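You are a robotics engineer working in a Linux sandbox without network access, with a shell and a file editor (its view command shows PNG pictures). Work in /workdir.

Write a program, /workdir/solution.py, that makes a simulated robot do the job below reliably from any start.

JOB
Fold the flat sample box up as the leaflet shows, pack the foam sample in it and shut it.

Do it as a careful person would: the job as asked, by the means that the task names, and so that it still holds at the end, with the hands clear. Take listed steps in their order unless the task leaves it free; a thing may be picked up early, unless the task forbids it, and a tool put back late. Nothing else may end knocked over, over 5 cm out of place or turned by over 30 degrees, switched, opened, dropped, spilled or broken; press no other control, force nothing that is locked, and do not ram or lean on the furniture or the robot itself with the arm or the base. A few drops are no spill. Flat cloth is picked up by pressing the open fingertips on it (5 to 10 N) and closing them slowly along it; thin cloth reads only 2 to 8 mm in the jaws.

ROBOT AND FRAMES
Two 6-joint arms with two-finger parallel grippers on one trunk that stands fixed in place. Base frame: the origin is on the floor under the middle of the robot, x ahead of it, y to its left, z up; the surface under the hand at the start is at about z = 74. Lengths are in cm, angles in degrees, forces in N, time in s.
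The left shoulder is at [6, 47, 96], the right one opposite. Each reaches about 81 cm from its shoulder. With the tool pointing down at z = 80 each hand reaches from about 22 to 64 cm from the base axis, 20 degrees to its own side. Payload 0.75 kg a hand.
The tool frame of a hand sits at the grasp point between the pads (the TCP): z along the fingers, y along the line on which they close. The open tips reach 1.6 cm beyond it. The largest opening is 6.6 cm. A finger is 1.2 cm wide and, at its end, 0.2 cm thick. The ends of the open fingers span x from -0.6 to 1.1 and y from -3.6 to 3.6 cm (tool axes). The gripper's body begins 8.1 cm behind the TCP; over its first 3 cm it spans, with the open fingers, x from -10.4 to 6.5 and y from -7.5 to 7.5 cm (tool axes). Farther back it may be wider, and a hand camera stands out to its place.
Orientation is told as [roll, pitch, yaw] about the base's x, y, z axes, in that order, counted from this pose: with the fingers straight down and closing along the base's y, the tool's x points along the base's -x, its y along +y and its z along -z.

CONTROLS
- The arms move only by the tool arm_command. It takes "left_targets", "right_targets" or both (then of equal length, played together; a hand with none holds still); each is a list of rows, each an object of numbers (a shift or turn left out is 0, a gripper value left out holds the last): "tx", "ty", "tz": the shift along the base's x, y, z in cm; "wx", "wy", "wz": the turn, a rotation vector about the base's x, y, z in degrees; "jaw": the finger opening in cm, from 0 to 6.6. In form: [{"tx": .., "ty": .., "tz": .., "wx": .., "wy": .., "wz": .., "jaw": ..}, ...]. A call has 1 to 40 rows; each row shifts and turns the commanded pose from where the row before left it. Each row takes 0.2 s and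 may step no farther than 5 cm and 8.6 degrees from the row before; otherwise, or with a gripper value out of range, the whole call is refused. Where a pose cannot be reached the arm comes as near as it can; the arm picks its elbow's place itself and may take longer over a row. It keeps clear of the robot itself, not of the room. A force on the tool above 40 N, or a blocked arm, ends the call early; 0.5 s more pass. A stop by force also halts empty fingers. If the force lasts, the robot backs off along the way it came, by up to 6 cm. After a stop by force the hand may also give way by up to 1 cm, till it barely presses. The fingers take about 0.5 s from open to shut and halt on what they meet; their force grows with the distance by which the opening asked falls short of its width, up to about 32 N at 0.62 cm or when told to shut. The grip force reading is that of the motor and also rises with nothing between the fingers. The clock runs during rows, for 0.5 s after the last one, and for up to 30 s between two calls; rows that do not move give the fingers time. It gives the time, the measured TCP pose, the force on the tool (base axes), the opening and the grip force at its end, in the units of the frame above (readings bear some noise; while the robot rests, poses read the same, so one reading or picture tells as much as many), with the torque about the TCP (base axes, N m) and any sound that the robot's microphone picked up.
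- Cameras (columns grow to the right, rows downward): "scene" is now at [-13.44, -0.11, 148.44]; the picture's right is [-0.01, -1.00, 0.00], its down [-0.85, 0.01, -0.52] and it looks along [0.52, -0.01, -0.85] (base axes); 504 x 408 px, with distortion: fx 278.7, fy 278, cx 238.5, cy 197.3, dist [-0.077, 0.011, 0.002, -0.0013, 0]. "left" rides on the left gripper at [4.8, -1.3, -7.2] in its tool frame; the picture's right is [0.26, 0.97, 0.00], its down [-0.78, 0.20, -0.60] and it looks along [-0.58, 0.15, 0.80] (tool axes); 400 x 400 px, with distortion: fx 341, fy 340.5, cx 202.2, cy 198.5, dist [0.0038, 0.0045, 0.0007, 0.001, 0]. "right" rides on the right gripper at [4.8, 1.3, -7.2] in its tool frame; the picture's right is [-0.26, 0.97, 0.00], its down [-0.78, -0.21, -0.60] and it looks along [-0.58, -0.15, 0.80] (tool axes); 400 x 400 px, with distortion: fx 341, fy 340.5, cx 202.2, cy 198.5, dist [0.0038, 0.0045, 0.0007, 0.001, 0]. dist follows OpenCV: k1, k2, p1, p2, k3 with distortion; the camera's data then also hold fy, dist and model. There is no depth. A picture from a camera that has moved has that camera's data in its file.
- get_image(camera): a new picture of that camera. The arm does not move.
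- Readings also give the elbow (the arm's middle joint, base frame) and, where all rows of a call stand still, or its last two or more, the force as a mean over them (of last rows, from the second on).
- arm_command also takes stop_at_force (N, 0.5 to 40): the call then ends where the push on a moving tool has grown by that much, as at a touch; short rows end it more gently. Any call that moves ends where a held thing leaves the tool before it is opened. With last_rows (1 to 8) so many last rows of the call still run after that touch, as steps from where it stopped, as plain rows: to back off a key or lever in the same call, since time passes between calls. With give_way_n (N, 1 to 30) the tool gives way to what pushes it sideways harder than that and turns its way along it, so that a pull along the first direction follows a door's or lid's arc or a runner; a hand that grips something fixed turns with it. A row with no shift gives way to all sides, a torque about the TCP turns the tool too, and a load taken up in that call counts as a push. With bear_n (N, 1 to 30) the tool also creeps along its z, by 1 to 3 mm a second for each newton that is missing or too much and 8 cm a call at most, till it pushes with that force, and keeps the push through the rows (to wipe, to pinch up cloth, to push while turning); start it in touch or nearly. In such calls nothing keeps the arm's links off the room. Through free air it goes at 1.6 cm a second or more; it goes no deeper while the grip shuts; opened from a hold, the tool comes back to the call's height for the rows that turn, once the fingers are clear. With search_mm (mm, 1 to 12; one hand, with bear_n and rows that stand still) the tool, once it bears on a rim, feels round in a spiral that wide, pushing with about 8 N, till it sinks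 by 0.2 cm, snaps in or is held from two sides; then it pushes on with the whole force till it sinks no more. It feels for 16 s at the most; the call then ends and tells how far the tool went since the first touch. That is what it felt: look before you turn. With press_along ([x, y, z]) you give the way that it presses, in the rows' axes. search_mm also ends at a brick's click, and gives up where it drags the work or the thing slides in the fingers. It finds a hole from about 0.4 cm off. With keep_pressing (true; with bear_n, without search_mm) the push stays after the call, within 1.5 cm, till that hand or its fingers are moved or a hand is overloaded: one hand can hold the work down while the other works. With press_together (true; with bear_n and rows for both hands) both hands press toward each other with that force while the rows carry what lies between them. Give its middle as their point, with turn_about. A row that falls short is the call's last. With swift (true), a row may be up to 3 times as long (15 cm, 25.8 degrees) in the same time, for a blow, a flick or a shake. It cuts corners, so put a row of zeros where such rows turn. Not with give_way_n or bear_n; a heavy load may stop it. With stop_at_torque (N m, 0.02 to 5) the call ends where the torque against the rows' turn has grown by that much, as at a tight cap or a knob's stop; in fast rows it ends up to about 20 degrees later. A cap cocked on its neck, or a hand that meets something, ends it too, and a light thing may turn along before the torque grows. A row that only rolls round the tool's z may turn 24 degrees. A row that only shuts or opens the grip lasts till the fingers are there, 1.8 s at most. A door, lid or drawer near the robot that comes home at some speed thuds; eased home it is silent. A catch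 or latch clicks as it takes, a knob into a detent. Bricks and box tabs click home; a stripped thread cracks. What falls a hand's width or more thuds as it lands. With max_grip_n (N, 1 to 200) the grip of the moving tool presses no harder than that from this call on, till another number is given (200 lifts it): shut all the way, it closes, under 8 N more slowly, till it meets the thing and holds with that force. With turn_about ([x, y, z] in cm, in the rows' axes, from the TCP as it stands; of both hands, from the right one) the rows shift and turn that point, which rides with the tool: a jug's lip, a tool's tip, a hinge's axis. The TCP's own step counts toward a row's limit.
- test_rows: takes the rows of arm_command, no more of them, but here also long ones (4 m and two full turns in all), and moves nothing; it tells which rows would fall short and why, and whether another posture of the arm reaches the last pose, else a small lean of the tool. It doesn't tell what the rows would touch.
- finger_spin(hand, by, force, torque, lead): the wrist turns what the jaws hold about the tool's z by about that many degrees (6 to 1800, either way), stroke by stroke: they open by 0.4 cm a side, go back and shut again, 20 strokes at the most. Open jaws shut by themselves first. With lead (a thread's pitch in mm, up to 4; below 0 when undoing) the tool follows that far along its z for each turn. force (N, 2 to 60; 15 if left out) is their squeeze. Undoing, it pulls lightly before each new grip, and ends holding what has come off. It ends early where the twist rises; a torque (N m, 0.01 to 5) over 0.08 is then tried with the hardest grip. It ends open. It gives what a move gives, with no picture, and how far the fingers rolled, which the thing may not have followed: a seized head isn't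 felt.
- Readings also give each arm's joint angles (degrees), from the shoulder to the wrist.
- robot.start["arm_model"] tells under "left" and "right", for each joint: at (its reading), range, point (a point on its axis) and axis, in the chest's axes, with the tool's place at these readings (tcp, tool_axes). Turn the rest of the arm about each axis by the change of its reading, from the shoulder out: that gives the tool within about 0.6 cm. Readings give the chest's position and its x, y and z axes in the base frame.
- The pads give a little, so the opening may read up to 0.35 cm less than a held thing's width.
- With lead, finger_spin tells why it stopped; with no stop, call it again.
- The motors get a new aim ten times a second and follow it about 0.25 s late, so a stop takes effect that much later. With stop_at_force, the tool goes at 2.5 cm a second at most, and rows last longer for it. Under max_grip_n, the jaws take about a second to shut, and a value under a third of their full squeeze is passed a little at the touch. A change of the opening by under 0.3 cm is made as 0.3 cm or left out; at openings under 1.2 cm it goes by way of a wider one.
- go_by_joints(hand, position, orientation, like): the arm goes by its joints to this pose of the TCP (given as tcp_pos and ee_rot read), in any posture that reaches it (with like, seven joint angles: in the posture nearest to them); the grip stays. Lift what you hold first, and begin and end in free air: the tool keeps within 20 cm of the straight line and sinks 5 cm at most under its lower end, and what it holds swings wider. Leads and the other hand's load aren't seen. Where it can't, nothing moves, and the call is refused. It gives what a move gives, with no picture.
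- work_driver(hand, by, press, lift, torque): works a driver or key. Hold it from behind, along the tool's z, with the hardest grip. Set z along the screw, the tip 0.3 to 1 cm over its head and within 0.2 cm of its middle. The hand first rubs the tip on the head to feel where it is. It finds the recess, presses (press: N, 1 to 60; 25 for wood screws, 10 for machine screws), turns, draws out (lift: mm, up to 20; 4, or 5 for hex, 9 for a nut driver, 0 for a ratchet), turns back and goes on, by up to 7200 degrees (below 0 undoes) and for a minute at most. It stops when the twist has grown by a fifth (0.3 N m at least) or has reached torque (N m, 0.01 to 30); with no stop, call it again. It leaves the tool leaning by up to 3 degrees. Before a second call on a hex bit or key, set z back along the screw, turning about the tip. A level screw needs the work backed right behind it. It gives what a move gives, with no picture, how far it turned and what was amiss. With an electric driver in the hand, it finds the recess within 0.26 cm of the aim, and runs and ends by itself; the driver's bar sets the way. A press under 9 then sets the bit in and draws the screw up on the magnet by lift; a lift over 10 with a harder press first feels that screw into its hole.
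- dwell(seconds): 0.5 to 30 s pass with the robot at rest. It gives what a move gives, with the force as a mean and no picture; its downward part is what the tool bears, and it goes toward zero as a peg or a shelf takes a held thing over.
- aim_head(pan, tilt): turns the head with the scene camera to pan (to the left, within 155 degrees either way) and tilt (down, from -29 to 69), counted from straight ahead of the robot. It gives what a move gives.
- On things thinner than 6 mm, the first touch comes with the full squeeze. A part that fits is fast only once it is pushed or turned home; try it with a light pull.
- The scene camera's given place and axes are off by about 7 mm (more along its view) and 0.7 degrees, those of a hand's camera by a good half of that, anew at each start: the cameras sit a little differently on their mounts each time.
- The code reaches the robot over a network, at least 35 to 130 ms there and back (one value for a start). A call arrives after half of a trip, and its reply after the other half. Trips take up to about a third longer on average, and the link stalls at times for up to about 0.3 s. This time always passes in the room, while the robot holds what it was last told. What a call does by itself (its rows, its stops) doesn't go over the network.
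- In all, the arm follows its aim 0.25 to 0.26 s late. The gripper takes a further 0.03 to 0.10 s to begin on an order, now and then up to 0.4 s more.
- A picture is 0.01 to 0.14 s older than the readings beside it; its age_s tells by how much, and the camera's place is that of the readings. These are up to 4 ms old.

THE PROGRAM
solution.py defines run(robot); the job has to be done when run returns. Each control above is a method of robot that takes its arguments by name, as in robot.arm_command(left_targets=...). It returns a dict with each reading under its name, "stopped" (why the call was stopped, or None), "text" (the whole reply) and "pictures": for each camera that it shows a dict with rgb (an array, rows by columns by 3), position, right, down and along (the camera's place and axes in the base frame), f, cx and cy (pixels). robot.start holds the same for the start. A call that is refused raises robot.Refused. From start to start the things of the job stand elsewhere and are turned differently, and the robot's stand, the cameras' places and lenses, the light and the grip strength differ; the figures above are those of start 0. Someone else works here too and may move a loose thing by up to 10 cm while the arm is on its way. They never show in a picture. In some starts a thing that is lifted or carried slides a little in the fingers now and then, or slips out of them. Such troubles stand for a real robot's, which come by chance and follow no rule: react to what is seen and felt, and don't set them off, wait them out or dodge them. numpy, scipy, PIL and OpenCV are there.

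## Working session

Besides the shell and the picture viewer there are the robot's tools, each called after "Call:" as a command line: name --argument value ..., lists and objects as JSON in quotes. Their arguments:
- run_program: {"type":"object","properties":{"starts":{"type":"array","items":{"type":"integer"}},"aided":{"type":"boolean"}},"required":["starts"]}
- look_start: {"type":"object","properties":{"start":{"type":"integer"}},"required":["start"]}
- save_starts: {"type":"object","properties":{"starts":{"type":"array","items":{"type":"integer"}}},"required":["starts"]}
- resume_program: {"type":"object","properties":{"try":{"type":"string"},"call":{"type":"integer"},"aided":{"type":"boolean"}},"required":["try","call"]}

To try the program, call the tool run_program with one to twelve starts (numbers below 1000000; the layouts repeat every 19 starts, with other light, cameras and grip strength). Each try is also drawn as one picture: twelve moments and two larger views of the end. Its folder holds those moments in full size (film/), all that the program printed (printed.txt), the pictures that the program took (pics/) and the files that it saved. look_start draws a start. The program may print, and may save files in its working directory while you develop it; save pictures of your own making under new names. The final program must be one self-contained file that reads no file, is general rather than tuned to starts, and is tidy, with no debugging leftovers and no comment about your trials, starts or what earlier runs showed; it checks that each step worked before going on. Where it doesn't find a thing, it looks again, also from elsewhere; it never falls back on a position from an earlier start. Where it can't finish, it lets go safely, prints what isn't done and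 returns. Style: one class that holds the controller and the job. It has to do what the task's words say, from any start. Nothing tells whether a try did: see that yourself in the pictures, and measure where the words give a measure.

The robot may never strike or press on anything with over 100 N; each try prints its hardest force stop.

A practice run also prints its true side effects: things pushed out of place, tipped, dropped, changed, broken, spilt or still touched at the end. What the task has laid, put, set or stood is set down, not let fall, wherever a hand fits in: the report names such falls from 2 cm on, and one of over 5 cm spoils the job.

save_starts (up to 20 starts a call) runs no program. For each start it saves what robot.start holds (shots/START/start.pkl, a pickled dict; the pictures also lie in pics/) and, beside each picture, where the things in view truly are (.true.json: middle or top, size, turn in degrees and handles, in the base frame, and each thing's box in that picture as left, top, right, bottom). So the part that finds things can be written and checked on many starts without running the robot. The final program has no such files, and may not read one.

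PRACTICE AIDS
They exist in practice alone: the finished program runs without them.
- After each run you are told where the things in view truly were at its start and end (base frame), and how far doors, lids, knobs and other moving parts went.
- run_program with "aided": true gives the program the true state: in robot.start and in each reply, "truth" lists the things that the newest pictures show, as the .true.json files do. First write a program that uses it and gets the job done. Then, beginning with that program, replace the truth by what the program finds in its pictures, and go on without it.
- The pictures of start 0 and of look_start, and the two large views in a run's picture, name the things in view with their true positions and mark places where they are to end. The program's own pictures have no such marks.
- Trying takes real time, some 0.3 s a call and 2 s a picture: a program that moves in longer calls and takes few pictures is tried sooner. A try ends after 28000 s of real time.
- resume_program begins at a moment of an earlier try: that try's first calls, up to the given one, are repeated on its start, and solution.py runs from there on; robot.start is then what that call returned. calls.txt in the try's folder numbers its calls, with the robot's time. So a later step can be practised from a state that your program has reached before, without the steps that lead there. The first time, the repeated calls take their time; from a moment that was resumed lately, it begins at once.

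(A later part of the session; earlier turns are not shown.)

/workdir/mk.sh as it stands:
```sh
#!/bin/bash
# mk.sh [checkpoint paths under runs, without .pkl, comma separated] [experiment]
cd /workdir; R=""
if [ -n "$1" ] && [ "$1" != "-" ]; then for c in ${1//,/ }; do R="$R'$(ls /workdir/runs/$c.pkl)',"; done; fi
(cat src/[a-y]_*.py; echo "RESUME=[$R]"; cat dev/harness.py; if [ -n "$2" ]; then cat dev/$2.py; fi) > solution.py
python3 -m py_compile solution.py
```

```bash
cd /workdir; cat src/d_hand.py
```

```text
    # ------------------------------------------------------------------ ways: lists of (pose, jaw) in the box's frame

    def crease(self, name, along, folds=None):
        """A frame on this panel's crease: x leads on from its parent, z is the way it folds."""
        parent, at, way, _ = PANELS[name]
        at = (at[0], along) if way[0] else (along, at[1])
        T = pose((*at, CARD / 2), (0, 0, np.degrees(np.arctan2(way[1], way[0]))))
        return self.panel_poses(np.eye(4), {**self.fold, **(folds or {})})[parent] @ T

    @staticmethod
    def stance(at, point, across, jaw=OPEN, finger=0):
        """(pose, jaw) with the tool pointing this way and its jaws closing along across.

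        With finger 0 the spot midway between the fingertips is at the given place; with 1 or -1
        the inner edge of the fingertip on that side of across.
        """
        y = unit(across)
        z = unit(point - y * (y @ point))
        T = np.eye(4)
        T[:3, :3] = np.transpose([np.cross(y, z), y, z])
        T[:3, 3] = np.asarray(at, float) - T[:3, :3] @ (TIP + [0, finger * jaw / 2, 0])
        return T, jaw

    def chisel(self, u, z, tilt=5, lean=0, jaw=OPEN):
        """In a crease's frame: the outer finger's tip at (u, z), its face sloping outward by tilt."""
        point = (-sin(tilt) * cos(lean), -sin(lean), -cos(tilt) * cos(lean))
        return self.stance((u, 0, z + 0.48 * abs(sin(lean))), point, (cos(tilt), 0, -sin(tilt)), jaw, 1)

    def holding_way(self, h, at, height=CARD, lean=32, yaw=0, jaw=OPEN):
        """Both fingertips come down on this spot, with the tool leaning to its own side."""
        point, turn = (0, -SIGN[h] * sin(lean), -cos(lean)), spin(2, yaw)
        jaw = 0.5 if height == CARD and len(self.standing_walls()) > 1 else jaw
        return [self.stance((*at, height + 0.48 * sin(lean) + z), turn @ point, turn[:, 0], jaw)
                for z in (max(8 - height, 4), 1, 0)]

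    def pinching_way(self, wall, along, heights=(8, 2.3), jaw=4, lean=0):
        """The jaws come down astride a standing wall."""
        if wall == 'front':
            return [self.stance((along, -8.8, z), (sin(lean), 0, -cos(lean)), (0, -1, 0), jaw) for z in heights]
        x = PANELS[wall][1][0] * (1 + 0.24 * cos(self.fold[wall]))
        return [self.stance((x, along, z), (0, sin(lean), -cos(lean)), (1, 0, 0), jaw) for z in heights]

    def tipping_way(self, wall, along, lean, angles):
        """The jaws take a side wall and tip the floor up by it, about the crease across from it."""
        way, x = self.pinching_way(wall, along, lean=lean), PANELS[wall][1][0]
        return way + [(pose((-x, 0, 0), (0, -np.sign(x) * a, 0)) @ pose((x, 0, 0)) @ way[-1][0], 0) for a in angles]

    def prying_way(self, name, along, bite=1.5, tilt=6, yaw=0):
        """A fingertip comes down beside a flat side's edge, bears on it, takes it up in an arc and leaves it."""
        table = -CARD / 2
        spots = [(SIDE + 0.8, z) for z in (7, 0.6, table)]
        spots += [((SIDE - bite) * cos(a), table + SIDE * sin(a)) for a in (0, 10, 20, 30, 40)]
        spots.append((SIDE + 0.8, spots[-1][1]))
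        T, jaw = self.chisel(0, 0, tilt)
        return within(self.crease(name, along), [(pose((u, 0, z), (0, 0, yaw)) @ T, jaw) for u, z in spots])

    def sweeping_way(self, h, name, along, angles):
        """The outer finger's face takes a side by its edge through these angles, then its tip pushes it over."""
        lean, way = 20 * SIGN[h] * PANELS[name][2][0], []
        for a in angles:
            if a <= 90:
                u, z = SIDE * cos(a) - sin(5) - 0.3 * cos(a), max(SIDE * sin(a) - 1.1, 0.1)
            else:
                u, z = (SIDE - 1.1) * cos(a) + CARD / 2, (SIDE - 1.1) * sin(a) - cos(a) * CARD / 2
            way.append(self.chisel(u, z, 5 * np.clip((130 - a) / 40, 0, 1), lean * np.clip((a - 30) / 60, 0, 1)))
        return within(self.crease(name, along), way)

    def rolling_way(self, name, angles, jaw=0, depth=1.5, folds=None):
        """The jaws straddle the end of an ear or a wing and go round its crease with it.

        On a wing they slant away from the crease, to keep the inner finger off the lid.
        """
        parent, at, way, outline = PANELS[name]
        along, slant = (29.3, 20) if name in WINGS else (np.sign(at[0]) * 14.44, 0)
        inward = np.mean(outline, 0) - ((at[0], along) if way[0] else (along, at[1]))
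        point = np.array([-sin(slant), np.sign(way[0] * inward[1] - way[1] * inward[0]) * cos(slant), 0])
        frame = self.crease(name, along, folds if name in WINGS else {parent: 88})
        grip, _ = self.stance((3.5 + slant / 40, 0, 0) + depth * point, point, (0, 0, 1))
        return [(frame @ pose(turn=(0, -a, 0)) @ grip, jaw) for a in angles]

    @staticmethod
    def inner_spot(front, inner, reach):
        """In the front crease's frame: a spot on the outer face of the inner wall, folded so far from the front wall."""
        return (5.25 * heading(front) + 0.5 * heading(front + min(0.8 * inner, 95)) + reach * heading(front + inner)
                + CARD / 2 * heading(front + inner - 90))[::2]

    def lifting_way(self):
        """A finger slips under the inner wall of the tipped box, lifts the front wall by it and draws back."""
        spots = [(12, 5), (11.8, 0.65), (9.6, 0.65)]
        spots += [self.inner_spot(front, 8, 3.6) for front in (10, 25, 40, 55, 70, 88, 65, 40, 22)]
        return within(self.crease('front', LIFT), [self.chisel(*p, 50) for p in spots + [(17, 4)]])

    def tucking_way(self):
        """One finger backs the front wall while the other takes the inner wall over its top and down inside."""
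        way = []
        for front, inner in ((26, 0), (48, 0), (70, 0), (88, 5), (90, 25), (90, 45), (88, 62), (85, 76), (83, 90),
                             (84, 105), (85, 120), (86, 135), (87, 150)):
            spot = self.inner_spot(front, max(inner, min(self.fold['inner'], 105)), 4.2)
            u, z = spot - 3.5 * heading(front)[::2] - (CARD / 2, 0)
            tilt = np.clip(np.degrees(np.arctan2(z, -u)) if z > 0 else 0, 0, 55)
            jaw = min(np.hypot(u, max(z, 0)) + 0.3, 6.4, (spot[1] - 1) / max(sin(tilt), 0.01))
            way.append(self.chisel(*(spot + jaw * heading(-tilt)[::2]), tilt, 0, jaw))
        way.insert(0, (pose((4, 0, 0)) @ way[0][0], way[0][1]))
        return within(self.crease('front', PINCH), way) + self.pinching_way('front', PINCH, [1.1], 0)

    def latching_way(self, y=-8.5):
        """One fingertip of the left hand comes down on the top of the doubled wall, near its end."""
        point, across = np.array([sin(4), -sin(24), -cos(24)]), (cos(4), 0, sin(4))
        return [self.stance((-7.5, y, z), point, across, 3.5, 1) for z in (9, 6.6, 5.5)]

    def flap_way(self, states, jaw=0, reach=1.5):
        """The jaws on the lid's flap, for each of these folds of (back wall, lid, flap)."""
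        return within(self.crease('back', 0), [
            self.stance(5.15 * heading(back) + 17.15 * heading(back + lid) + reach * heading(back + lid + flap),
                        -heading(back + lid + flap), heading(back + lid + flap - 90), jaw) for back, lid, flap in states])

    def dressing_way(self):
        """The fingertips push each back ear in, lest the back wall jam on one that stands out."""
        spots = [(6, 12.5, 9), (6, 12, 3), (6, 7.8, 3), (6, 12, 3), (-6, 12, 3), (-6, 7.8, 3), (-6, 12, 3), (-6, 12.5, 9)]
        return [self.stance(at, (0, -sin(10), -cos(10)), (0, 1, 0), 0) for at in spots]

    def slipping_way(self):
        """A finger waits at the end of the flat lid's flap and goes under it; the jaws grip it."""
        way = within(self.crease('back', 0), [self.chisel(u, z, 50) for u, z in ((28, 5), (28, 0.65), (23.5, 0.65))])
        return way + self.flap_way([(5, 3, 32)], 3) + self.flap_way([(5, 3, 32)])

    def raising_way(self):
        """The jaws on the flap stand the back wall up, then bend the lid."""
        return self.flap_way([(30, 10, 10), (60, 10, 5), (80, 8, 2), (92, 3, 0), (60, 30, 0), (40, 55, 0), (27, 73, -5)])

    def pushing_way(self, states):
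        """The left fingertips behind the lid, for each (back wall, lid, reach along the lid or down the wall, gap)."""
        way = []
        for back, lid, reach, gap in states:
            slope, side = back + lid * (reach > 0), np.interp(back + lid, (125, 150), (40, 55))
            gap += CARD / 2 + 0.48 * abs(cos(slope - side))
            way.append(self.stance(5.15 * heading(back) + reach * heading(slope) + gap * heading(slope - 90),
                                   -heading(side), (0, 1, 0), 3))
        return within(self.crease('back', 0), way)

    def standing_way(self, back, lid):
        """The left hand catches the lid from beneath, lifts it, slides down it and pushes the back wall upright."""
        states = [(back, lid, 21, 0), (back, lid, 19.3, 3), (back, lid, 15.8, 1.8)] if back + lid < 75 else [(44, 36, 12, 2.5)]
        states += [(a / 2 + 2, a / 2 - 2, 15.3, 0) for a in (35, 50, 65, 80) if a > back + lid + 5]
        return self.pushing_way(states + [(44, 36, 8, 0), (46, 34, 1.5, 0)] + [(b, 34, -1.1, 0) for b in (58, 72, 86)])

    def tilting_way(self):
        """The left fingertips climb from the back wall onto the lid and tilt it, so that the wings go in."""
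        return self.pushing_way([(87, 34, -1.1, 0), (87, 34, -0.3, 0), (89, 36, 0.8, 0.15), (90, 42, 2, 0), (90, 50, 4, 0),
                                 (90, 56, 6, 0), (90, 63, 7, 0)])

    def cornering_way(self, states):
        """The right hand astride the edge between lid and flap, for each (lid, lean, jaw, gap).

        One fingertip lies on the lid; the other bends the flap in as the jaws close.
        """
        return within(self.crease('back', 0), [
            self.stance(5.15 * heading(90) + 14.15 * heading(90 + lid) + CARD / 2 * heading(lid) + gap * heading(75 + lean),
                        -heading(90 + lean), heading(lean), jaw, 1) for lid, lean, jaw, gap in states])

    def foam_way(self, heights, jaw=OPEN, lean=0):
        """In the foam's frame: the jaws across its width."""
        return [self.stance((0, 0, z + 0.48 * abs(sin(lean))), (sin(lean), 0, -cos(lean)), (0, 1, 0), jaw) for z in heights]

    # ------------------------------------------------------------------ handling

    def placed(self, h, way, frame=None):
        """A way as one in the room, with the hand's fingers swapped if so chosen."""
        swap = pose((2 * TIP[0], 0, 0), (0, 0, 180)) if self.flip[h] else np.eye(4)
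        return [((self.box if frame is None else frame) @ T @ swap, jaw) for T, jaw in way]

    def joints(self, h, way, frame=None):
        return self.ik(h, [T for T, _ in self.placed(h, way, frame)])

    def scope(self, h, way, frame=None, other=None):
        """How much room this way leaves to the joints and round the arm."""
        q = self.joints(h, way, frame)
        leeway = self.leeway(h, q) / 3
        return min(leeway, self.room(h, q, max(jaw for _, jaw in way), other)) if leeway > 0 else leeway

    def merit(self, h, way, frame=None, then=(), other=None):
        """The scope of this way and then of the other hand's ways; this hand's better order of fingers is chosen."""
        merits, kept = [], self.flip[OTHER[h]]
        for self.flip[h] in (0, 1):
            merit = self.scope(h, way, frame, other)
            for theirs in then:
                if merit > max(merits, default=-np.inf):
                    merit = min(merit, self.merit(OTHER[h], theirs, frame, other=self.joints(h, way[-1:], frame)[0]))
            merits.append(merit)
        self.flip.update({h: int(np.argmax(merits)), OTHER[h]: kept})
        return max(merits)

    def approach(self, h, way, frame=None, then=()):
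        """Travels to the start of a way."""
        if self.merit(h, way, frame, then) < 0:
            raise Stuck(f'the {h} hand has no room')
        self.travel(h, self.joints(h, way[:1], frame)[0], way[0][1])

    def go(self, h, way, step=1.5, frame=None, **options):
        self.move(h, self.placed(h, way, frame), step, **options)

    def look(self, free=None, hand=None):
        """Looks where the box is and how the free folds (name: range) stand; if it fits badly, also from other guesses."""
        free, box, fold, fits = free or {}, self.box, self.fold, []
        guesses = [{}] + [{name: low + f * (high - low) for name, (low, high) in free.items()} for f in (0.2, 0.4, 0.7, 0.9) if free]
        for _ in range(2):
            views = [self.snap(camera) for camera in ('scene', hand) if camera]
            for guess in guesses:
                self.box, self.fold = box, {**fold, **guess}
                good, bad = self.track(views, free)
                if good > 60 and bad < 0.35 * good:
                    fits.append((good - 2 * bad - 15 * bool(guess), -len(fits), self.box, self.fold))
                    if bad < 0.12 * good:
                        break
            if fits:
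                self.box, self.fold = max(fits)[2:]
                return views[0]
        self.box, self.fold = box, fold
        raise Stuck('the box does not look as it should')

    def check_place(self):
        """Looks again, with a hand about to touch the box, whether it still lies where it did."""
        before = place_of(self.box)
        self.look()
        if np.abs((place_of(self.box) - before) / (2, 2, 6)).max() > 1:
            raise Stuck('the box has moved')

    def hold(self, h, way, then=(), push=1.4):
        """Holds the box down along a holding way."""
        self.approach(h, way, then=then)
        self.check_place()
        self.go(h, way[:2], 2.5)
        self.settle(h)
        self.pressing[h] = 0
        self.go(h, way[2:3], 0.6)
        self.pressing[h] = push
        self.play(h, [(self.goal[h], self.jaw[h])])

    def pinch(self, h, way, then=()):
        """Takes hold of a wall along a pinching way."""
        self.approach(h, way, then=then)
        self.check_place()
        self.go(h, way[:2])
        self.settle(h)
        self.go(h, [(way[1][0], 0)])

    def lift_off(self, h, by=7):
        """Lets go and draws the hand straight up."""
        self.pressing.pop(h, None)
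        T, jaw = self.fk(h, self.goal[h]), self.jaw[h] or 3
        self.move(h, [(T, jaw), (pose((0, 0, by)) @ T, jaw)], 2.5, max_grip_n=200)

    def go_home(self, *hands):
        """Draws these hands, or both, back; one that is hemmed in waits for the other."""
        hands = hands or HANDS
        for i, h in enumerate(hands + hands[:-1]):
            try:
                if np.abs(self.goal[h] - self.home(h)).max() > 5:
                    self.travel(h, self.home(h))
            except Stuck:
                if i >= len(hands) - 1:
                    raise

    def pry(self, h, name, along):
        """Lifts a side that lies on the table by pressing a fingertip on its edge, until it stays ajar."""
        start = self.box[:2, 3]
        for bite, tilt, yaw, aside in ((1.5, 6, 22, 0), (1.5, 5, -22, 0.7), (1.7, 8, 22, -0.7), (1.2, 5, -22, 0)) * 2:
            ways = (self.prying_way(name, along + aside, bite, tilt, y) for y in (yaw, -yaw))
            way = next((way for way in ways if self.scope(h, way[1:]) > 1.5), self.prying_way(name, along, bite))
            self.go(h, way[1:2])
            self.settle(h)
            self.pressing[h] = 0.4
            self.go(h, way[2:4], 0.5)
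            self.pressing[h] = 0
            way = within(pose((0, 0, -self.miss(h)[2] - 0.15)), way)
            self.go(h, way[3:4])
            del self.pressing[h]
            self.go(h, way[4:-1], 1)
            self.go(h, way[-1:])
            self.fold[name] = AJAR
            self.look({name: (0, 40)}, h)
            if self.fold[name] >= AJAR:
                return
            if np.linalg.norm(self.box[:2, 3] - start) > 1.5:
                break
        raise Stuck(f'the {name} does not come up')

    def roll(self, h, name, over, seconds):
        """Bends an ear or a wing over so far that it springs back to stand square; a wing with the lid held high."""
        start, away = self.fold[name], -7 if name in WINGS else -3
        way = self.rolling_way(name, np.linspace(start, over, 16), folds=AIRY)
        self.approach(h, self.rolling_way(name, [start], 3.5, away) + way[::3])
        self.go(h, self.rolling_way(name, [start], 3.5))
        self.settle(h)
        self.go(h, self.rolling_way(name, [start]))
        if name in WINGS:
            lifts = [{k: self.fold[k] + f * (AIRY[k] - self.fold[k]) for k in AIRY} for f in (0.3, 0.6)]
            way = [self.rolling_way(name, [start], folds=folds)[0] for folds in lifts] + way
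            self.fold.update(AIRY)
        self.go(h, way)
        self.dwell(seconds)
        self.fold[name] = 0.55 * over
        self.go(h, self.rolling_way(name, np.linspace(over, 90, 7)) + self.rolling_way(name, [90], 2.7)
                + self.rolling_way(name, [90], 2.7, away))

    # ------------------------------------------------------------------ making room

    def shape(self):
        return self.edge_points(np.eye(4), self.fold)[0][::3]

    def rate(self, place, tasks, shape):
        """How much room the box's shape and these tasks (hand, way, the other hand's ways) have at this place."""
        box = level(place)
        points = carry(box, shape)
        raised = points[:, 2] > TABLE + 4
        bearing = rectangle(15, 17) if min(self.fold[name] for name in EARS) > 70 else rectangle(8, 8)
        worst = min(self.leaflet_gap(points).min() + 1, (points[raised, 0] - PLATFORM[0]).min(initial=99) + 1,
                    self.on_table(carry(box, np.c_[bearing, [0] * 4])).min() + 1, AMPLE)
        for h, way, then in tasks:
            worst = min(worst, self.merit(h, way, box, then, other=False))
        return worst

    def best_place(self, tasks, seed, turning=True):
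        """The place near this seed that suits the tasks best, and its rating."""
        shape, free = self.shape(), 3 if turning else 2

        def score(x):
            place = np.r_[x, seed[free:]]
            return self.rate(place, tasks, shape) - 0.015 * np.linalg.norm((place - BENCH) * YARDSTICK)

        value, x = climb(score, seed[:free], (2.5, 5, 8)[:free], 3)
        return np.r_[x, seed[free:]], value

    def arrange(self, options):
        """Brings the box where one of these options (key: tasks) has room, clears the foam away and gives its key."""
        for _ in range(8):
            here, shape, turning = place_of(self.box), self.shape(), bool(self.standing_walls())
            ratings = {key: self.rate(here, tasks, shape) for key, tasks in options.items()}
            key, place = max(ratings, key=ratings.get), here
            if ratings[key] < ENOUGH:
                seeds = [here, *itertools.product((30, 35, 40), (-9, 0, 9), (0, 15, 35) if turning else here[2:])]
                starts = sorted(itertools.product(options, seeds), key=lambda s: -self.rate(s[1], options[s[0]], shape))
                best = ratings[key] + 0.4
                for i, (option, seed) in enumerate(starts[:14]):
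                    if i >= 3 and best > ENOUGH - 0.2:
                        break
                    found, value = self.best_place(options[option], seed, turning)
                    if value > best:
                        best, key, place = value, option, found
            if self.foam_in_way(place, options[key]):
                self.park_foam(np.r_[self.zone(place, options[key]), self.later_zone()])
            elif place is not here:
                self.drag(place)
            elif ratings[key] > 0.3:
                return key
            else:
                break
        raise Stuck('there is no room to work')

    def standing_walls(self):
        return [wall for wall in ('far side', 'near side', 'front') if self.fold[wall] > 72]

    def drag(self, place):
        """Slides the box to or toward this place: by a wall that stands or, without turning it, by pressing on it."""
        here, back = place_of(self.box), inverse(self.box)
        grips = [(h, self.pinching_way(wall, along, lean=lean), True)
                 for h, wall, along, lean in itertools.product(HANDS, self.standing_walls(), (0, 5, -5), (0, 20, -20))]
        grips += [(h, self.holding_way(h, (0, y * SIGN[h]), CARD, lean, yaw), False)
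                  for h, y, lean, yaw in itertools.product(HANDS, (0, 4), (30, 12), (0, -35, 35))]
        choices = []
        for slide, turn in ((1, 1), (0.6, 1), (0.3, 1), (0, 1), (0.6, 0.6), (0.3, 0.3), (1, 0), (0.6, 0), (0.3, 0)):
            step = (place - here) * (slide, slide, turn)
            gain = 1 - np.linalg.norm(here + step - place) / np.linalg.norm(here - place)
            stations = [back @ level(here + f * step) for f in (0.25, 0.5, 0.75, 1)]
            room = min(self.rate(here + f * step, [], self.shape()) + 1 for f in (0.5, 1))
            for h, way, pinched in grips:
                if gain > 0.02 and pinched == (turn > 0) and gain + 2.2 > max(choices, default=[0])[0]:
                    way = way + [(B @ way[-1][0], 0 if pinched else way[-1][1]) for B in stations] + within(stations[-1], way[:1])
                    choices.append((min(self.merit(h, way), room, 2.2) + gain, -len(choices), h, way, pinched, stations[-1]))
        if not choices:
            raise Stuck('the box cannot be moved')
        _, _, h, way, pinched, shift = max(choices)
        (self.pinch if pinched else self.hold)(h, way)
        self.go(h, way[-5:-1], 1)
        self.move(h, [(pose(self.miss(h) * (1, 1, 0)) @ self.fk(h, self.goal[h]), self.jaw[h])])
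        self.box = self.box @ shift
        self.lift_off(h)
        self.go_home()
        self.take_stock()

    def zone(self, place, tasks):
        """Discs (x, y, radius) that the box sweeps on its way to this place and the hands in these tasks."""
        here, shape = place_of(self.box), self.shape()
        discs = [np.c_[carry(level(here + f * (place - here)), shape)[:, :2], np.zeros(len(shape))]
                 for f in np.linspace(0, 1, 7)]
        for h, way, then in tasks:
            for hand, each in [(h, way)] + [(OTHER[h], theirs) for theirs in then]:
                self.merit(hand, each, level(place), other=False)
                centres, radii = self.balls(hand, self.joints(hand, each, level(place)), OPEN)
                radii = np.broadcast_to(radii, centres.shape[:2])
                low = centres[..., 2] - radii < TABLE + FOAM[2] + 1
                discs.append(np.c_[centres[low][:, :2], radii[low]])
        return np.concatenate(discs)

    @staticmethod
    def foam_gap(foam, discs):
        local = (discs[:, :2] - foam[:2, 3]) @ foam[:2, :2]
        return (np.linalg.norm(np.maximum(np.abs(local) - np.divide(FOAM[:2], 2), 0), axis=1) - discs[:, 2]).min()

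    def foam_in_way(self, place, tasks):
        return self.foam is not None and not self.packed and self.foam_gap(self.foam, self.zone(place, tasks)) < 1

    def later_zone(self):
        """The zone that the front wall will take up where it is best folded."""
        tasks = self.front_tasks()
        return self.zone(self.best_place(tasks, BENCH + (2, 0, 5))[0], tasks)

    def park_foam(self, zone):
        """Sets the foam down, within easy reach if it can, where it is out of this zone."""
        corners, spots = np.c_[rectangle(FOAM[0], FOAM[1] + 3), [0] * 4], []
        for place in itertools.product(range(26, 66, 3), range(-50, 20, 3), range(0, 360, 45)):
            foam = level(place)
            room = min(self.on_table(carry(foam, corners)).min() + 2, self.leaflet_gap(carry(foam, corners)).min())
            if room > 2:
                spots.append((min(room, self.foam_gap(foam, zone), 7) - 0.02 * np.linalg.norm(foam[:3] - self.foam[:3]), place))
        targets = [level(place) for room, place in sorted(spots, reverse=True) if room > 0.5]
        handy = (T for T in targets if self.merit('right', self.foam_way((8, 0.6)), T) > 3)
        self.carry_foam(itertools.chain(itertools.islice(handy, 30), targets), 0)

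    def carrying_way(self, start, target, turn, lean):
        """In the room: the foam goes over the box from one pose to the other, turning by so much."""
        points, change = self.edge_points(self.box, self.fold)[0], np.r_[(target - start)[:2, 3], turn]
        stations = place_of(start) + np.linspace(0, 1, 9)[:, None] * change
        near = np.linalg.norm(points[:, None, :2] - stations[:, :2], axis=-1).min(1) < 8
        over = self.foam_way([points[near, 2].max(initial=TABLE) - TABLE + 2.1], 0, lean)
        return [within(level(station), over)[0] for station in stations]

    def plan_carry(self, targets):
        """The first of these poses to which a hand can bring the foam with ease, or else the best: (pose, hand, lean, turn)."""
        grips = [(h, lean) for lean in (0, 20, -20, 35, -35) for h in HANDS[::-1]
                 if self.merit(h, self.foam_way((8, 0.6), lean=lean), self.foam) > 0.8]
        best, plan = 0.8, None
        for target in itertools.islice(targets, 60):
            short = place_of(inverse(self.foam) @ target)[2]
            for (h, lean), turn in itertools.product(grips, (short, short - 360 * np.sign(short))):
                down = self.foam_way((8, 0.6), lean=lean)
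                way = within(self.foam, down) + self.carrying_way(self.foam, target, turn, lean) + within(target, down)
                if (merit := self.merit(h, way, np.eye(4))) > best:
                    best, plan, flip = merit, (target, h, lean, turn), self.flip[h]
                if best > ENOUGH:
                    return plan
        if plan is None:
            raise Stuck('no hand can carry the foam')
        self.flip[plan[1]] = flip
        return plan

    def carry_foam(self, targets, floor):
        """Picks the foam up and sets it down, at this height, at one of these poses."""
        target, h, lean, turn = self.plan_carry(targets)

        def reach(frame, height, jaw, step=1.5, **options):
            self.go(h, self.foam_way([height], jaw, lean), step, frame, **options)

        self.travel(h, self.joints(h, self.foam_way([8], OPEN, lean), self.foam)[0], OPEN)
        seen = self.fit_foam(self.snap(h), self.foam) if self.foam_stayed() else None
        if seen is None:
            raise Stuck('the foam is not where it was')
        start = seen @ pose(turn=(0, 0, 180 * ((inverse(self.foam) @ seen)[0, 0] < 0)))
        way = self.carrying_way(start, target, turn + place_of(inverse(start) @ self.foam)[2], lean)
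        reach(start, 4.2, OPEN)
        self.settle(h)
        reach(start, 0.6, OPEN, 1)
        reach(start, 0.6, 0, max_grip_n=4)
        self.dwell(2.5)
        if self.reading[f'{h}_opening'] < 2.5:
            raise Stuck('the jaws missed the foam')
        self.foam = None
        self.carrying.add(h)
        self.go(h, way[:1], 1.5, np.eye(4))
        if self.reading[f'{h}_opening'] < 2.5:
            raise Stuck('the foam has slipped from the jaws')
        self.go(h, way[1:], 2.5, np.eye(4))
        reach(target, 0.6 + floor, 0)
        self.settle(h)
        self.carrying.clear()
        reach(target, 0.6 + floor, OPEN, max_grip_n=200)
        reach(target, 9, OPEN)
        self.foam = target
        self.go_home()
        self.take_stock()

    def foam_stayed(self):
        """Looks whether the foam is still there; a hand that hides it leaves the answer to its own camera."""
        seen = self.find_foam(self.snap('scene'))
        return seen is None or np.linalg.norm((seen - self.foam)[:3, 3]) < 2
```

```bash
cd /workdir; cat src/e_job.py src/z_run.py; cat dev/pl.sh o.sh t.sh
```

```text
    # ------------------------------------------------------------------ the job

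    def search(self, find):
        """Gives what a finder makes of the scene view, with the head turned elsewhere if need be."""
        for pan, tilt in ((0, 56), (0, 56), (-25, 56), (25, 56), (0, 42)):
            self.aim_head(pan, tilt)
            found = find(self.snap('scene'))
            if found is not None:
                break
        self.aim_head(0, 56)
        return found

    def aim_head(self, pan, tilt):
        if self.head != (pan, tilt):
            self.head = pan, tilt
            self.note(self.robot.aim_head(pan=pan, tilt=tilt))

    def take_stock(self, free=None):
        """Looks, with the hands out of the way, at the box and the foam."""
        view = self.look(free)
        self.foam = self.find_foam(view)
        if self.foam is None and not self.packed:
            self.foam = self.search(self.find_foam)

    def get_ready(self):
        """Finds everything and learns, from the flat card, how the hands and cameras truly stand."""
        for h in HANDS:
            self.play(h, [(p, OPEN) for p in self.sweep([self.goal[h], self.home(h)])])
        self.box = None
        self.box = self.search(self.find_box)
        if self.box is None:
            raise Stuck('the flat box is not to be seen')
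        view, place = self.snap('scene'), 1 + max((s[1] for s in self.sightings), default=0)
        if not self.add_sighting(view, place):
            raise Stuck('the flat box is not seen well')
        self.calibrate()
        for h in HANDS:
            if sum(s[0]['name'] == h for s in self.sightings) >= 5:
                continue
            self.table, self.leaflet = self.find_table(view)
            self.take_stock()
            known = len(self.sightings)
            self.survey(h, place, 7)
            self.go_home()
            self.refine([view], {}, 0.7, [])
            before = place_of(self.box)
            self.look()
            if np.abs((place_of(self.box) - before) / (0.4, 0.4, 1.5)).max() > 1:
                del self.sightings[known:]
                raise Stuck('the box has moved')
            if len(self.sightings) < known + 3:
                raise Stuck(f'the {h} hand does not see the box well')
        self.table, self.leaflet = self.find_table(view)

    def raise_sides(self):
        far, near = SIDES
        for _ in range(7):
            self.take_stock({name: (0, 110) for name in SIDES})
            if self.fold[far] < 78:
                self.raise_side(far)
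            elif self.fold[near] < AJAR:
                self.crack_near_side()
            elif self.fold[near] < 78:
                self.raise_side(near)
            else:
                return
        raise Stuck('the sides do not stay up')

    def crack_near_side(self):
        """One hand pins the near side while the other tips the floor up, so that the side stays ajar."""
        options = {}
        for h, along, lean in itertools.product(HANDS, (4, 0), (0, 20)):
            way = self.tipping_way('far side', SIGN[h] * along, -SIGN[h] * lean, (14, 28, 42))
            pin = self.holding_way(OTHER[h], (-12.6, -SIGN[h] * 3), CARD, 20, 0, 1.5)
            options[h, along, lean] = [(OTHER[h], pin, [way])]
        (other, pin, (way,)), = options[self.arrange(options)]
        h = OTHER[other]
        self.hold(other, pin, [way])
        self.pinch(h, way)
        self.go(h, way[2:], 1)
        self.dwell(3)
        self.go(h, way[3:1:-1], 1)
        self.lift_off(other)
        self.go(h, [(way[1][0], 0)], 1)
        self.fold['near side'] = 15
        self.lift_off(h)
        self.go_home()

    def raise_side(self, name):
        """Bends a side over so far that it springs back to stand square."""
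        options, over = {}, 153
        for h, along, spot in itertools.product(HANDS, (4.5, 0), (5, 12)):
            way = self.prying_way(name, SIGN[h] * along)[::2] + self.sweeping_way(h, name, SIGN[h] * along, (60, 90, 125, over))
            options[h, SIGN[h] * along, spot] = [(OTHER[h], self.holding_way(OTHER[h], (0, -SIGN[h] * spot)), [way])]
        key = h, along, _ = self.arrange(options)
        (other, hold, (way,)), = options[key]
        self.hold(other, hold, [way], 2.2)
        self.approach(h, way)
        self.look()
        if self.fold[name] < AJAR:
            self.pry(h, name, along)
        start = self.fold[name]
        self.go(h, within(self.crease(name, along), [self.chisel(SIDE + 0.8, max(0.1, SIDE * sin(start) - 1.1))]))
        self.go(h, self.sweeping_way(h, name, along, [*np.linspace(start, 90, 6), 110, 130, 145, over]), 0.8)
        self.settle(h, 0.2)
        self.dwell(4)
        self.fold[name] = 88
        back = self.sweeping_way(h, name, along, (145, 130, 110, 80, 60))
        self.go(h, back + [(pose((0, 0, 4.5)) @ back[-1][0], OPEN)])
        self.lift_off(other)
        self.go_home(h, other)

    def ear_task(self, name, spot):
        holder = 'right' if 'back' in name else 'left'
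        way = self.rolling_way(name, [0], 3.5, -3) + self.rolling_way(name, range(0, 161, 32))
        return holder, self.holding_way(holder, (0, SIGN[holder] * spot)), [way]

    def fold_ears(self):
        free = {name: (-10, 110) for name in EARS}
        for _ in range(8):
            self.take_stock(free)
            left = [name for name in EARS if self.fold[name] < 70]
            if not left:
                return
            options = {(name, spot): [self.ear_task(name, spot)] for name in left for spot in (2, 0)}
            name, spot = self.arrange(options)
            holder, hold, _ = self.ear_task(name, spot)
            pair = [name]
            for twin in left:
                tasks = options[twin, spot]
                if twin != name and tasks[0][0] == holder and not self.foam_in_way(place_of(self.box), tasks):
                    if self.merit(holder, hold, then=tasks[0][2] + options[name, spot][0][2], other=False) > 1.5:
                        pair.append(twin)
            self.hold(holder, hold, [options[name, spot][0][2][0] for name in pair])
            for name in pair:
                self.look()
                self.roll(OTHER[holder], name, 158, 2)
            self.go_home(OTHER[holder])
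            self.lift_off(holder)
            self.go_home()
        raise Stuck('the ears do not stay in')

    def front_tasks(self):
        tuck = self.tucking_way()
        return [('left', self.tipping_way('near side', 2, -15, (12, 0)), [self.lifting_way()[::2] + tuck[::2]]),
                ('right', tuck[::4], [self.latching_way()])]

    def fold_front(self):
        free = {'front': (0, 100), 'inner': (0, 130)}
        self.take_stock(free)
        if self.fold['front'] > 75:
            return
        tasks = self.front_tasks()
        self.arrange({'front': tasks})
        self.pinch(*tasks[0])
        self.look()
        way, (tipped, down) = self.lifting_way(), tasks[0][1][2:]
        flat = self.fold['front'] < 25
        self.approach('right', (way if flat else way[-1:]) + self.tucking_way(), then=[self.latching_way()])
        if flat:
            self.go('right', way[1:2])
            self.settle('right')
            self.go('left', [tipped])
            self.go('right', way[2:3], 0.7)
            self.go('left', [down], 1)
        self.pressing['left'] = 1
        self.go('left', [down])
        if flat:
            self.go('right', way[3:-4], 1)
            self.dwell(1.5)
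            self.go('right', way[-4:])
            self.fold.update(front=48)
            self.look(free)
            if self.fold['front'] < 25:
                raise Stuck('the front wall did not come up')
        self.clicks = 0
        self.tuck_inner_wall()
        self.latch()
        self.go_home()
        self.look({'front': (30, 100), 'inner': (0, 100)})
        if self.fold['front'] < 75:
            self.fold.update(top=0, inner=110)
            raise Stuck('the tabs did not click home')
        self.fold.update(front=90, top=90, inner=90)

    def tuck_inner_wall(self):
        way = self.tucking_way()
        self.go('right', way[:1])
        self.go('right', way[1:10], 0.7)
        self.fold.update(front=51, inner=100)
        self.pressing['right'] = 0
        for step in way[10:-1]:
            self.go('right', [step], 0.7, max_grip_n=7)
        self.go('right', way[-1:], 0.5, max_grip_n=200)
        for _ in range(5):
            if self.reading['right_opening'] > 0.8:
                self.dwell(2)
        if not 0.4 < self.reading['right_opening'] < 0.8:
            raise Stuck('the inner wall did not go down')
        self.lift_off('left')

    def latch(self):
        """The left hand presses on the wall's top, with the right hand's jaws loosely round it, till the tabs click."""
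        held = self.box
        self.fold.update(front=90, top=90, inner=90)
        self.look()
        self.approach('left', self.latching_way())
        for y in (-8.6, -8.3, -8.9):
            way = self.latching_way(y)
            self.go('left', way[1:2])
            self.settle('left')
            for self.pressing['left'] in (0.5, 2.5, 4):
                if self.clicks < 2:
                    self.go('left', way[2:], 0.5)
                if self.pressing['left'] > 1 and not self.jaw['right']:
                    self.go('right', self.pinching_way('front', PINCH, [1.1], 1.5), frame=held)
            del self.pressing['left']
            if self.clicks >= 2:
                break
        self.lift_off('left')
        self.go('right', self.pinching_way('front', PINCH, [1.1, 8], 3), frame=held)

    def lid_way(self, name):
        """The left hand's way to bend the back wall, a wing or the flap."""
        if name in WINGS:
            return [self.rolling_way(name, [0], 3.5, -7, AIRY) + self.rolling_way(name, range(0, 171, 34), folds=AIRY)]
        if name == 'flap':
            return [self.flap_way([(35, 32, 0)], 4, 7) + self.flap_way([(20, 2, a) for a in (0, 60, 124)], 0, 2.2)]
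        return [self.dressing_way(), self.slipping_way() + self.raising_way()]

    def prepare_lid(self):
        """Bends the back wall up, then the lid's wings and its flap in, while the right hand holds the front wall."""
        free = {'back': (0, 70), 'lid': (-15, 60), 'flap': (-30, 100), **{name: (0, 110) for name in WINGS}}
        self.take_stock(free)
        rolls, grip = dict.fromkeys(WINGS, 0), self.pinching_way('front', 0, (8, GRIP))
        for _ in range(10):
            left = [name for name in WINGS if self.fold[name] + 2.5 * np.sign(PANELS[name][1][0]) < 86 - 2 * rolls[name]]
            if left and (self.fold['back'] < 15 or self.fold['back'] + self.fold['lid'] < 35):
                left.insert(0, 'back')
            left += ['flap'] * int(self.fold['flap'] < 52)
            if self.jaw['right'] == 0 and (not left or min(self.merit('left', way) for way in self.lid_way(left[0])) < 1.5):
                self.go_home('left')
                self.lift_off('right')
                self.go_home()
            if not left:
                return
            if self.jaw['right'] != 0:
                tasks = [('right', grip, [way for name in left for way in self.lid_way(name)])]
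                if self.best_place(tasks, BENCH)[1] < ENOUGH - 0.2:
                    tasks = [('right', grip, self.lid_way(left[0]))]
                self.arrange({'lid': tasks})
                self.pinch(*tasks[0])
            if left[0] in WINGS:
                self.roll('left', left[0], 163 + 3 * min(rolls[left[0]], 2), 4)
                rolls[left[0]] += 1
            else:
                (self.raise_back if left[0] == 'back' else self.bend_flap)()
            self.look(free)
        raise Stuck('the wings and the flap do not stay in')

    def raise_back(self):
        """The left hand takes the lid up by its flap; while that lies flat, the right tips the tray to let it under."""
        way = self.raising_way()
        if self.fold['back'] < 15:
            self.approach('left', self.dressing_way())
            self.go('left', self.dressing_way()[1:], 2)
        if self.fold['back'] + self.fold['lid'] > 14:
            self.take_flap(way, 1.5)
        else:
            under, grip = self.slipping_way(), self.pinching_way('front', 0, [GRIP], 0)
            self.approach('left', under + way)
            self.go('left', under[1:2])
            self.settle('left')
            self.go('right', within(pose((0, -9.1, 0), (15, 0, 0)) @ pose((0, 9.1, 0)), grip))
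            self.go('left', under[2:3])
            self.go('right', grip)
            self.go('left', under[3:4])
            self.go('left', under[4:])
        self.go('left', way[:-3])
        self.dwell(2)
        self.go('left', way[-3:])
        self.dwell(3)
        self.fold.update(back=35, lid=33, flap=0)
        rest = [(36, 36, 0)]
        self.go('left', self.flap_way(rest) + self.flap_way(rest, 4) + self.flap_way(rest, 4, 7))

    def take_flap(self, then, reach):
        """The left hand grips the flap of the raised lid, ready to go on along this way."""
        back, lid, flap = (self.fold[name] for name in ('back', 'lid', 'flap'))
        now = [(back, lid, max(flap, 30 - back - lid))]
        self.approach('left', self.flap_way(now, 4, 7) + self.flap_way(now, 0, reach) + then)
        self.go('left', self.flap_way(now, 4, reach))
        self.settle('left')
        self.go('left', self.flap_way(now, 0, reach))

    def bend_flap(self):
        """The left hand draws the lid down by its flap, which it can then roll over."""
        back, lid, flap = (self.fold[name] for name in ('back', 'lid', 'flap'))
        turn = [((back + 20) / 2, (lid + 2) / 2, flap)] + [(20, 2, a) for a in (10, 40, 70, 100, 124) if a > flap]
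        self.take_flap(self.flap_way(turn, 0, 2.2), 2.2)
        self.go('left', self.flap_way(turn, 0, 2.2))
        self.dwell(2)
        self.fold.update(back=24, lid=12, flap=67)
        end = [(24, 12, 70)]
        self.go('left', self.flap_way([(22, 6, 100)] + end, 0, 2.2) + self.flap_way(end, 3, 2.2) + self.flap_way(end, 3, 7))

    def foam_is_in(self):
        """Whether the foam lies on the floor, clear of where the wings and the flap come down."""
        corners = np.c_[rectangle(*FOAM[:2]), [0] * 4]
        return self.foam is not None and (np.abs(carry(inverse(self.box) @ self.foam, corners))[:, :2] < (8.3, 6)).all()

    def pack_foam(self):
        self.take_stock({'back': (0, 70), 'lid': (-15, 60)})
        if self.foam is None:
            raise Stuck('the foam is not to be seen')
        if not self.foam_is_in():
            down = self.foam_way((8, 0.6))
            if self.merit('right', down, self.foam) < 2.2:
                self.park_foam(self.zone(place_of(self.box), []))
            self.arrange({lean: [('right', self.foam_way((8, 0.6), lean=lean), [])] for lean in (0, 20, -20)})
            self.carry_foam([self.box @ pose((0, 0.3, 0), (0, 0, yaw)) for yaw in (0, 180, 90, 270)], CARD)
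        if not self.foam_is_in():
            raise Stuck('the foam does not lie in the box')
        self.packed = True

    def shut_lid(self):
        free = {'back': (0, 100), 'lid': (-15, 100), 'flap': (0, 110)}
        self.look(free)
        self.foam = None
        if self.is_shut():
            return
        press = self.cornering_way([(79, 20, OPEN, 4), (79, 20, OPEN, 0), (91.5, 20, OPEN, 0)])
        if self.fold['back'] + self.fold['lid'] < 163 or self.fold['flap'] < 60:
            corner = self.cornering_way([(62, 13, 5.7, 4), (67, 38, 3.5, 0), (77, 48, 3.5, 0)]) + press
            self.put_wings_in(corner, free)
            self.tuck_flap(corner)
        else:
            self.approach('right', press)
        self.pressing['right'] = 0
        self.go('right', press[1:], 0.6)
        self.dwell(5)
        self.fold.update(back=88, lid=92, flap=88)
        self.lift_off('right')
        self.go_home()
        self.look(free)
        if not self.is_shut():
            raise Stuck('the lid does not stay shut')

    def put_wings_in(self, corner, free):
        """With the right hand holding the tray, the left stands the back wall up and tilts the lid."""
        hold, tilt = self.holding_way('right', (0, -8.2), 5.2, 57), self.tilting_way()
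        stand = self.standing_way(self.fold['back'], self.fold['lid'])
        self.arrange({'shut': [('right', hold, [stand + tilt]), ('left', stand + tilt, [corner[:2]]), ('right', corner, [])]})
        self.hold('right', hold, [stand + tilt])
        self.approach('left', stand + tilt, then=[corner[:2]])
        self.go('left', stand[1:])
        self.fold.update(back=85, lid=max(self.fold['lid'], 32))
        self.look(free)
        self.go('left', tilt, 0.7)
        self.fold.update(back=90, lid=60)
        self.look(free)
        if self.fold['back'] < 80 or self.fold['lid'] < 50:
            raise Stuck('the wings do not go in')
        del self.pressing['right']
        self.move('right', [(pose((0, 0, 0.8)) @ self.tool('right') @ pose((0, 0, -back)), OPEN) for back in (0, 9)])

    def tuck_flap(self, corner):
        """The right hand takes the lid over and steers the flap in, while the left is a stop behind the back wall."""
        self.approach('right', corner[:2])
        self.go('right', self.cornering_way([(62, 13, 5.7, 0), (64, 13, 5.7, 0)]), 0.8)
        self.go('left', self.pushing_way([(90, 58, 6, 1), (85, 34, 1, 1.2), (80, 34, -1.2, 0.8), (90, 34, -1.2, 0)]), 1)
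        self.go('right', self.cornering_way([(65.5, 24, 4.5, 0), (67, 38, 3.5, 0)]), 0.8)
        self.go('right', self.cornering_way([(77, 48, 3.5, 0)]), 0.6)
        self.go('right', self.cornering_way([(78, 20, 5.2, 0), (79, 20, OPEN, 0)]), 0.8)
        self.fold.update(back=88, lid=81, flap=92)
        self.look({'back': (70, 100), 'lid': (60, 95), 'flap': (10, 110)})
        if self.fold['flap'] < 72:
            raise Stuck('the flap did not go in')
        self.go('left', self.pushing_way([(90, 34, -1.2, 5)]))

    def is_shut(self):
        return self.fold['back'] > 80 and self.fold['back'] + self.fold['lid'] > 174 and self.fold['flap'] > 45

    def let_go(self):
        """Opens both hands and draws them back, each first along its own fingers."""
        self.carrying.clear()
        for h in sorted(HANDS, key=lambda h: h in self.pressing):
            self.pressing.pop(h, None)
            for rise in (0, 3):
                try:
                    T, jaw = self.tool(h), self.jaw[h] if self.jaw[h] and self.jaw[h] > 1.4 else OPEN
                    if T[2, 3] < TABLE + 25:
                        self.move(h, [(T, jaw), (pose((0, 0, 1.5 + rise)) @ T @ pose((0, 0, rise - 6)), jaw)], max_grip_n=200)
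                    self.go_home(h)
                    break
                except Stuck:
                    continue

    def run(self):
        steps = [('finding the things', self.get_ready), ('raising the sides', self.raise_sides),
                 ('folding the ears in', self.fold_ears), ('folding the front wall', self.fold_front),
                 ('bending the back wall, wings and flap', self.prepare_lid), ('packing the foam', self.pack_foam),
                 ('shutting the lid', self.shut_lid)]
        for i, (name, step) in enumerate(steps):
            for _ in range(5):
                try:
                    step()
                    break
                except Stuck as trouble:
                    print(f'While {name}: {trouble}.')
                    self.let_go()
            else:
                print('Not done: ' + ', '.join(name for name, _ in steps[i:]) + '.')
                return
        print('The box is folded, packed and shut.')


def run(robot):
    BoxPacker(robot).run()
#!/bin/bash
cd /workdir; a=(); b=(); i=0; for n in ${@:-$(seq 0 18)}; do if ((i++%2)); then a+=($n); else b+=($n); fi; done
python3 dev/plan.py ${a[@]} > /tmp/o1.txt 2>&1 &  python3 dev/plan.py ${b[@]} > /tmp/o2.txt 2>&1; wait
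cat /tmp/o2.txt /tmp/o1.txt | sed 's/  */ /g; s/\[ /[/g; s/ \]/]/g; s/\. / /g; s/\.\]/]/g' | cut -c1-200 > /tmp/o.txt
awk '/^[0-9]/{printf "%s\n%s:",(NR>1?" drags " d " foams " f:""),$1; d=0;f=0; next} /drag to/{d++} /^ foam/{f++} /STUCK|!!|rows|Error/{printf "%s",$0} END{print " drags " d " foams " f}' /tmp/o.txt
#!/bin/bash
# o.sh [run glob] [grep -v pattern]
n=${1:-$(ls /workdir/runs | tail -1 | cut -c1-3)}
for r in /workdir/runs/$n*; do echo "--- $r"; cat $r/out.txt | sed 's/  */ /g; s/\[ /[/g; s/ \]/]/g; s/\. / /g; s/\.\]/]/g; s/STOPPED the force on the//' | cut -c1-170 | grep -vE "${2:-^$}"; done; date +%H:%M
#!/bin/bash
# t.sh run from to [sed delete pattern]
awk -F'[# ]' -v a=$2 -v b=$3 '$2>=a && $2<=b' /workdir/runs/$1*/trace.txt | sed 's/  */ /g; s/\[ /[/g; s/ \]/]/g; s/\. / /g; s/\.\]/]/g; s/<[a-z_<>]*:[0-9]*//; s/-0\([] ]\)/0\1/g' | sed -E "s/ (${4:-zzz})=-?[0-9]+//g"
```

```bash
cd /workdir; ./mk.sh - && (nohup dev/pl.sh > /tmp/pl_all.txt 2>&1 &)
```

```text
(no output)
```

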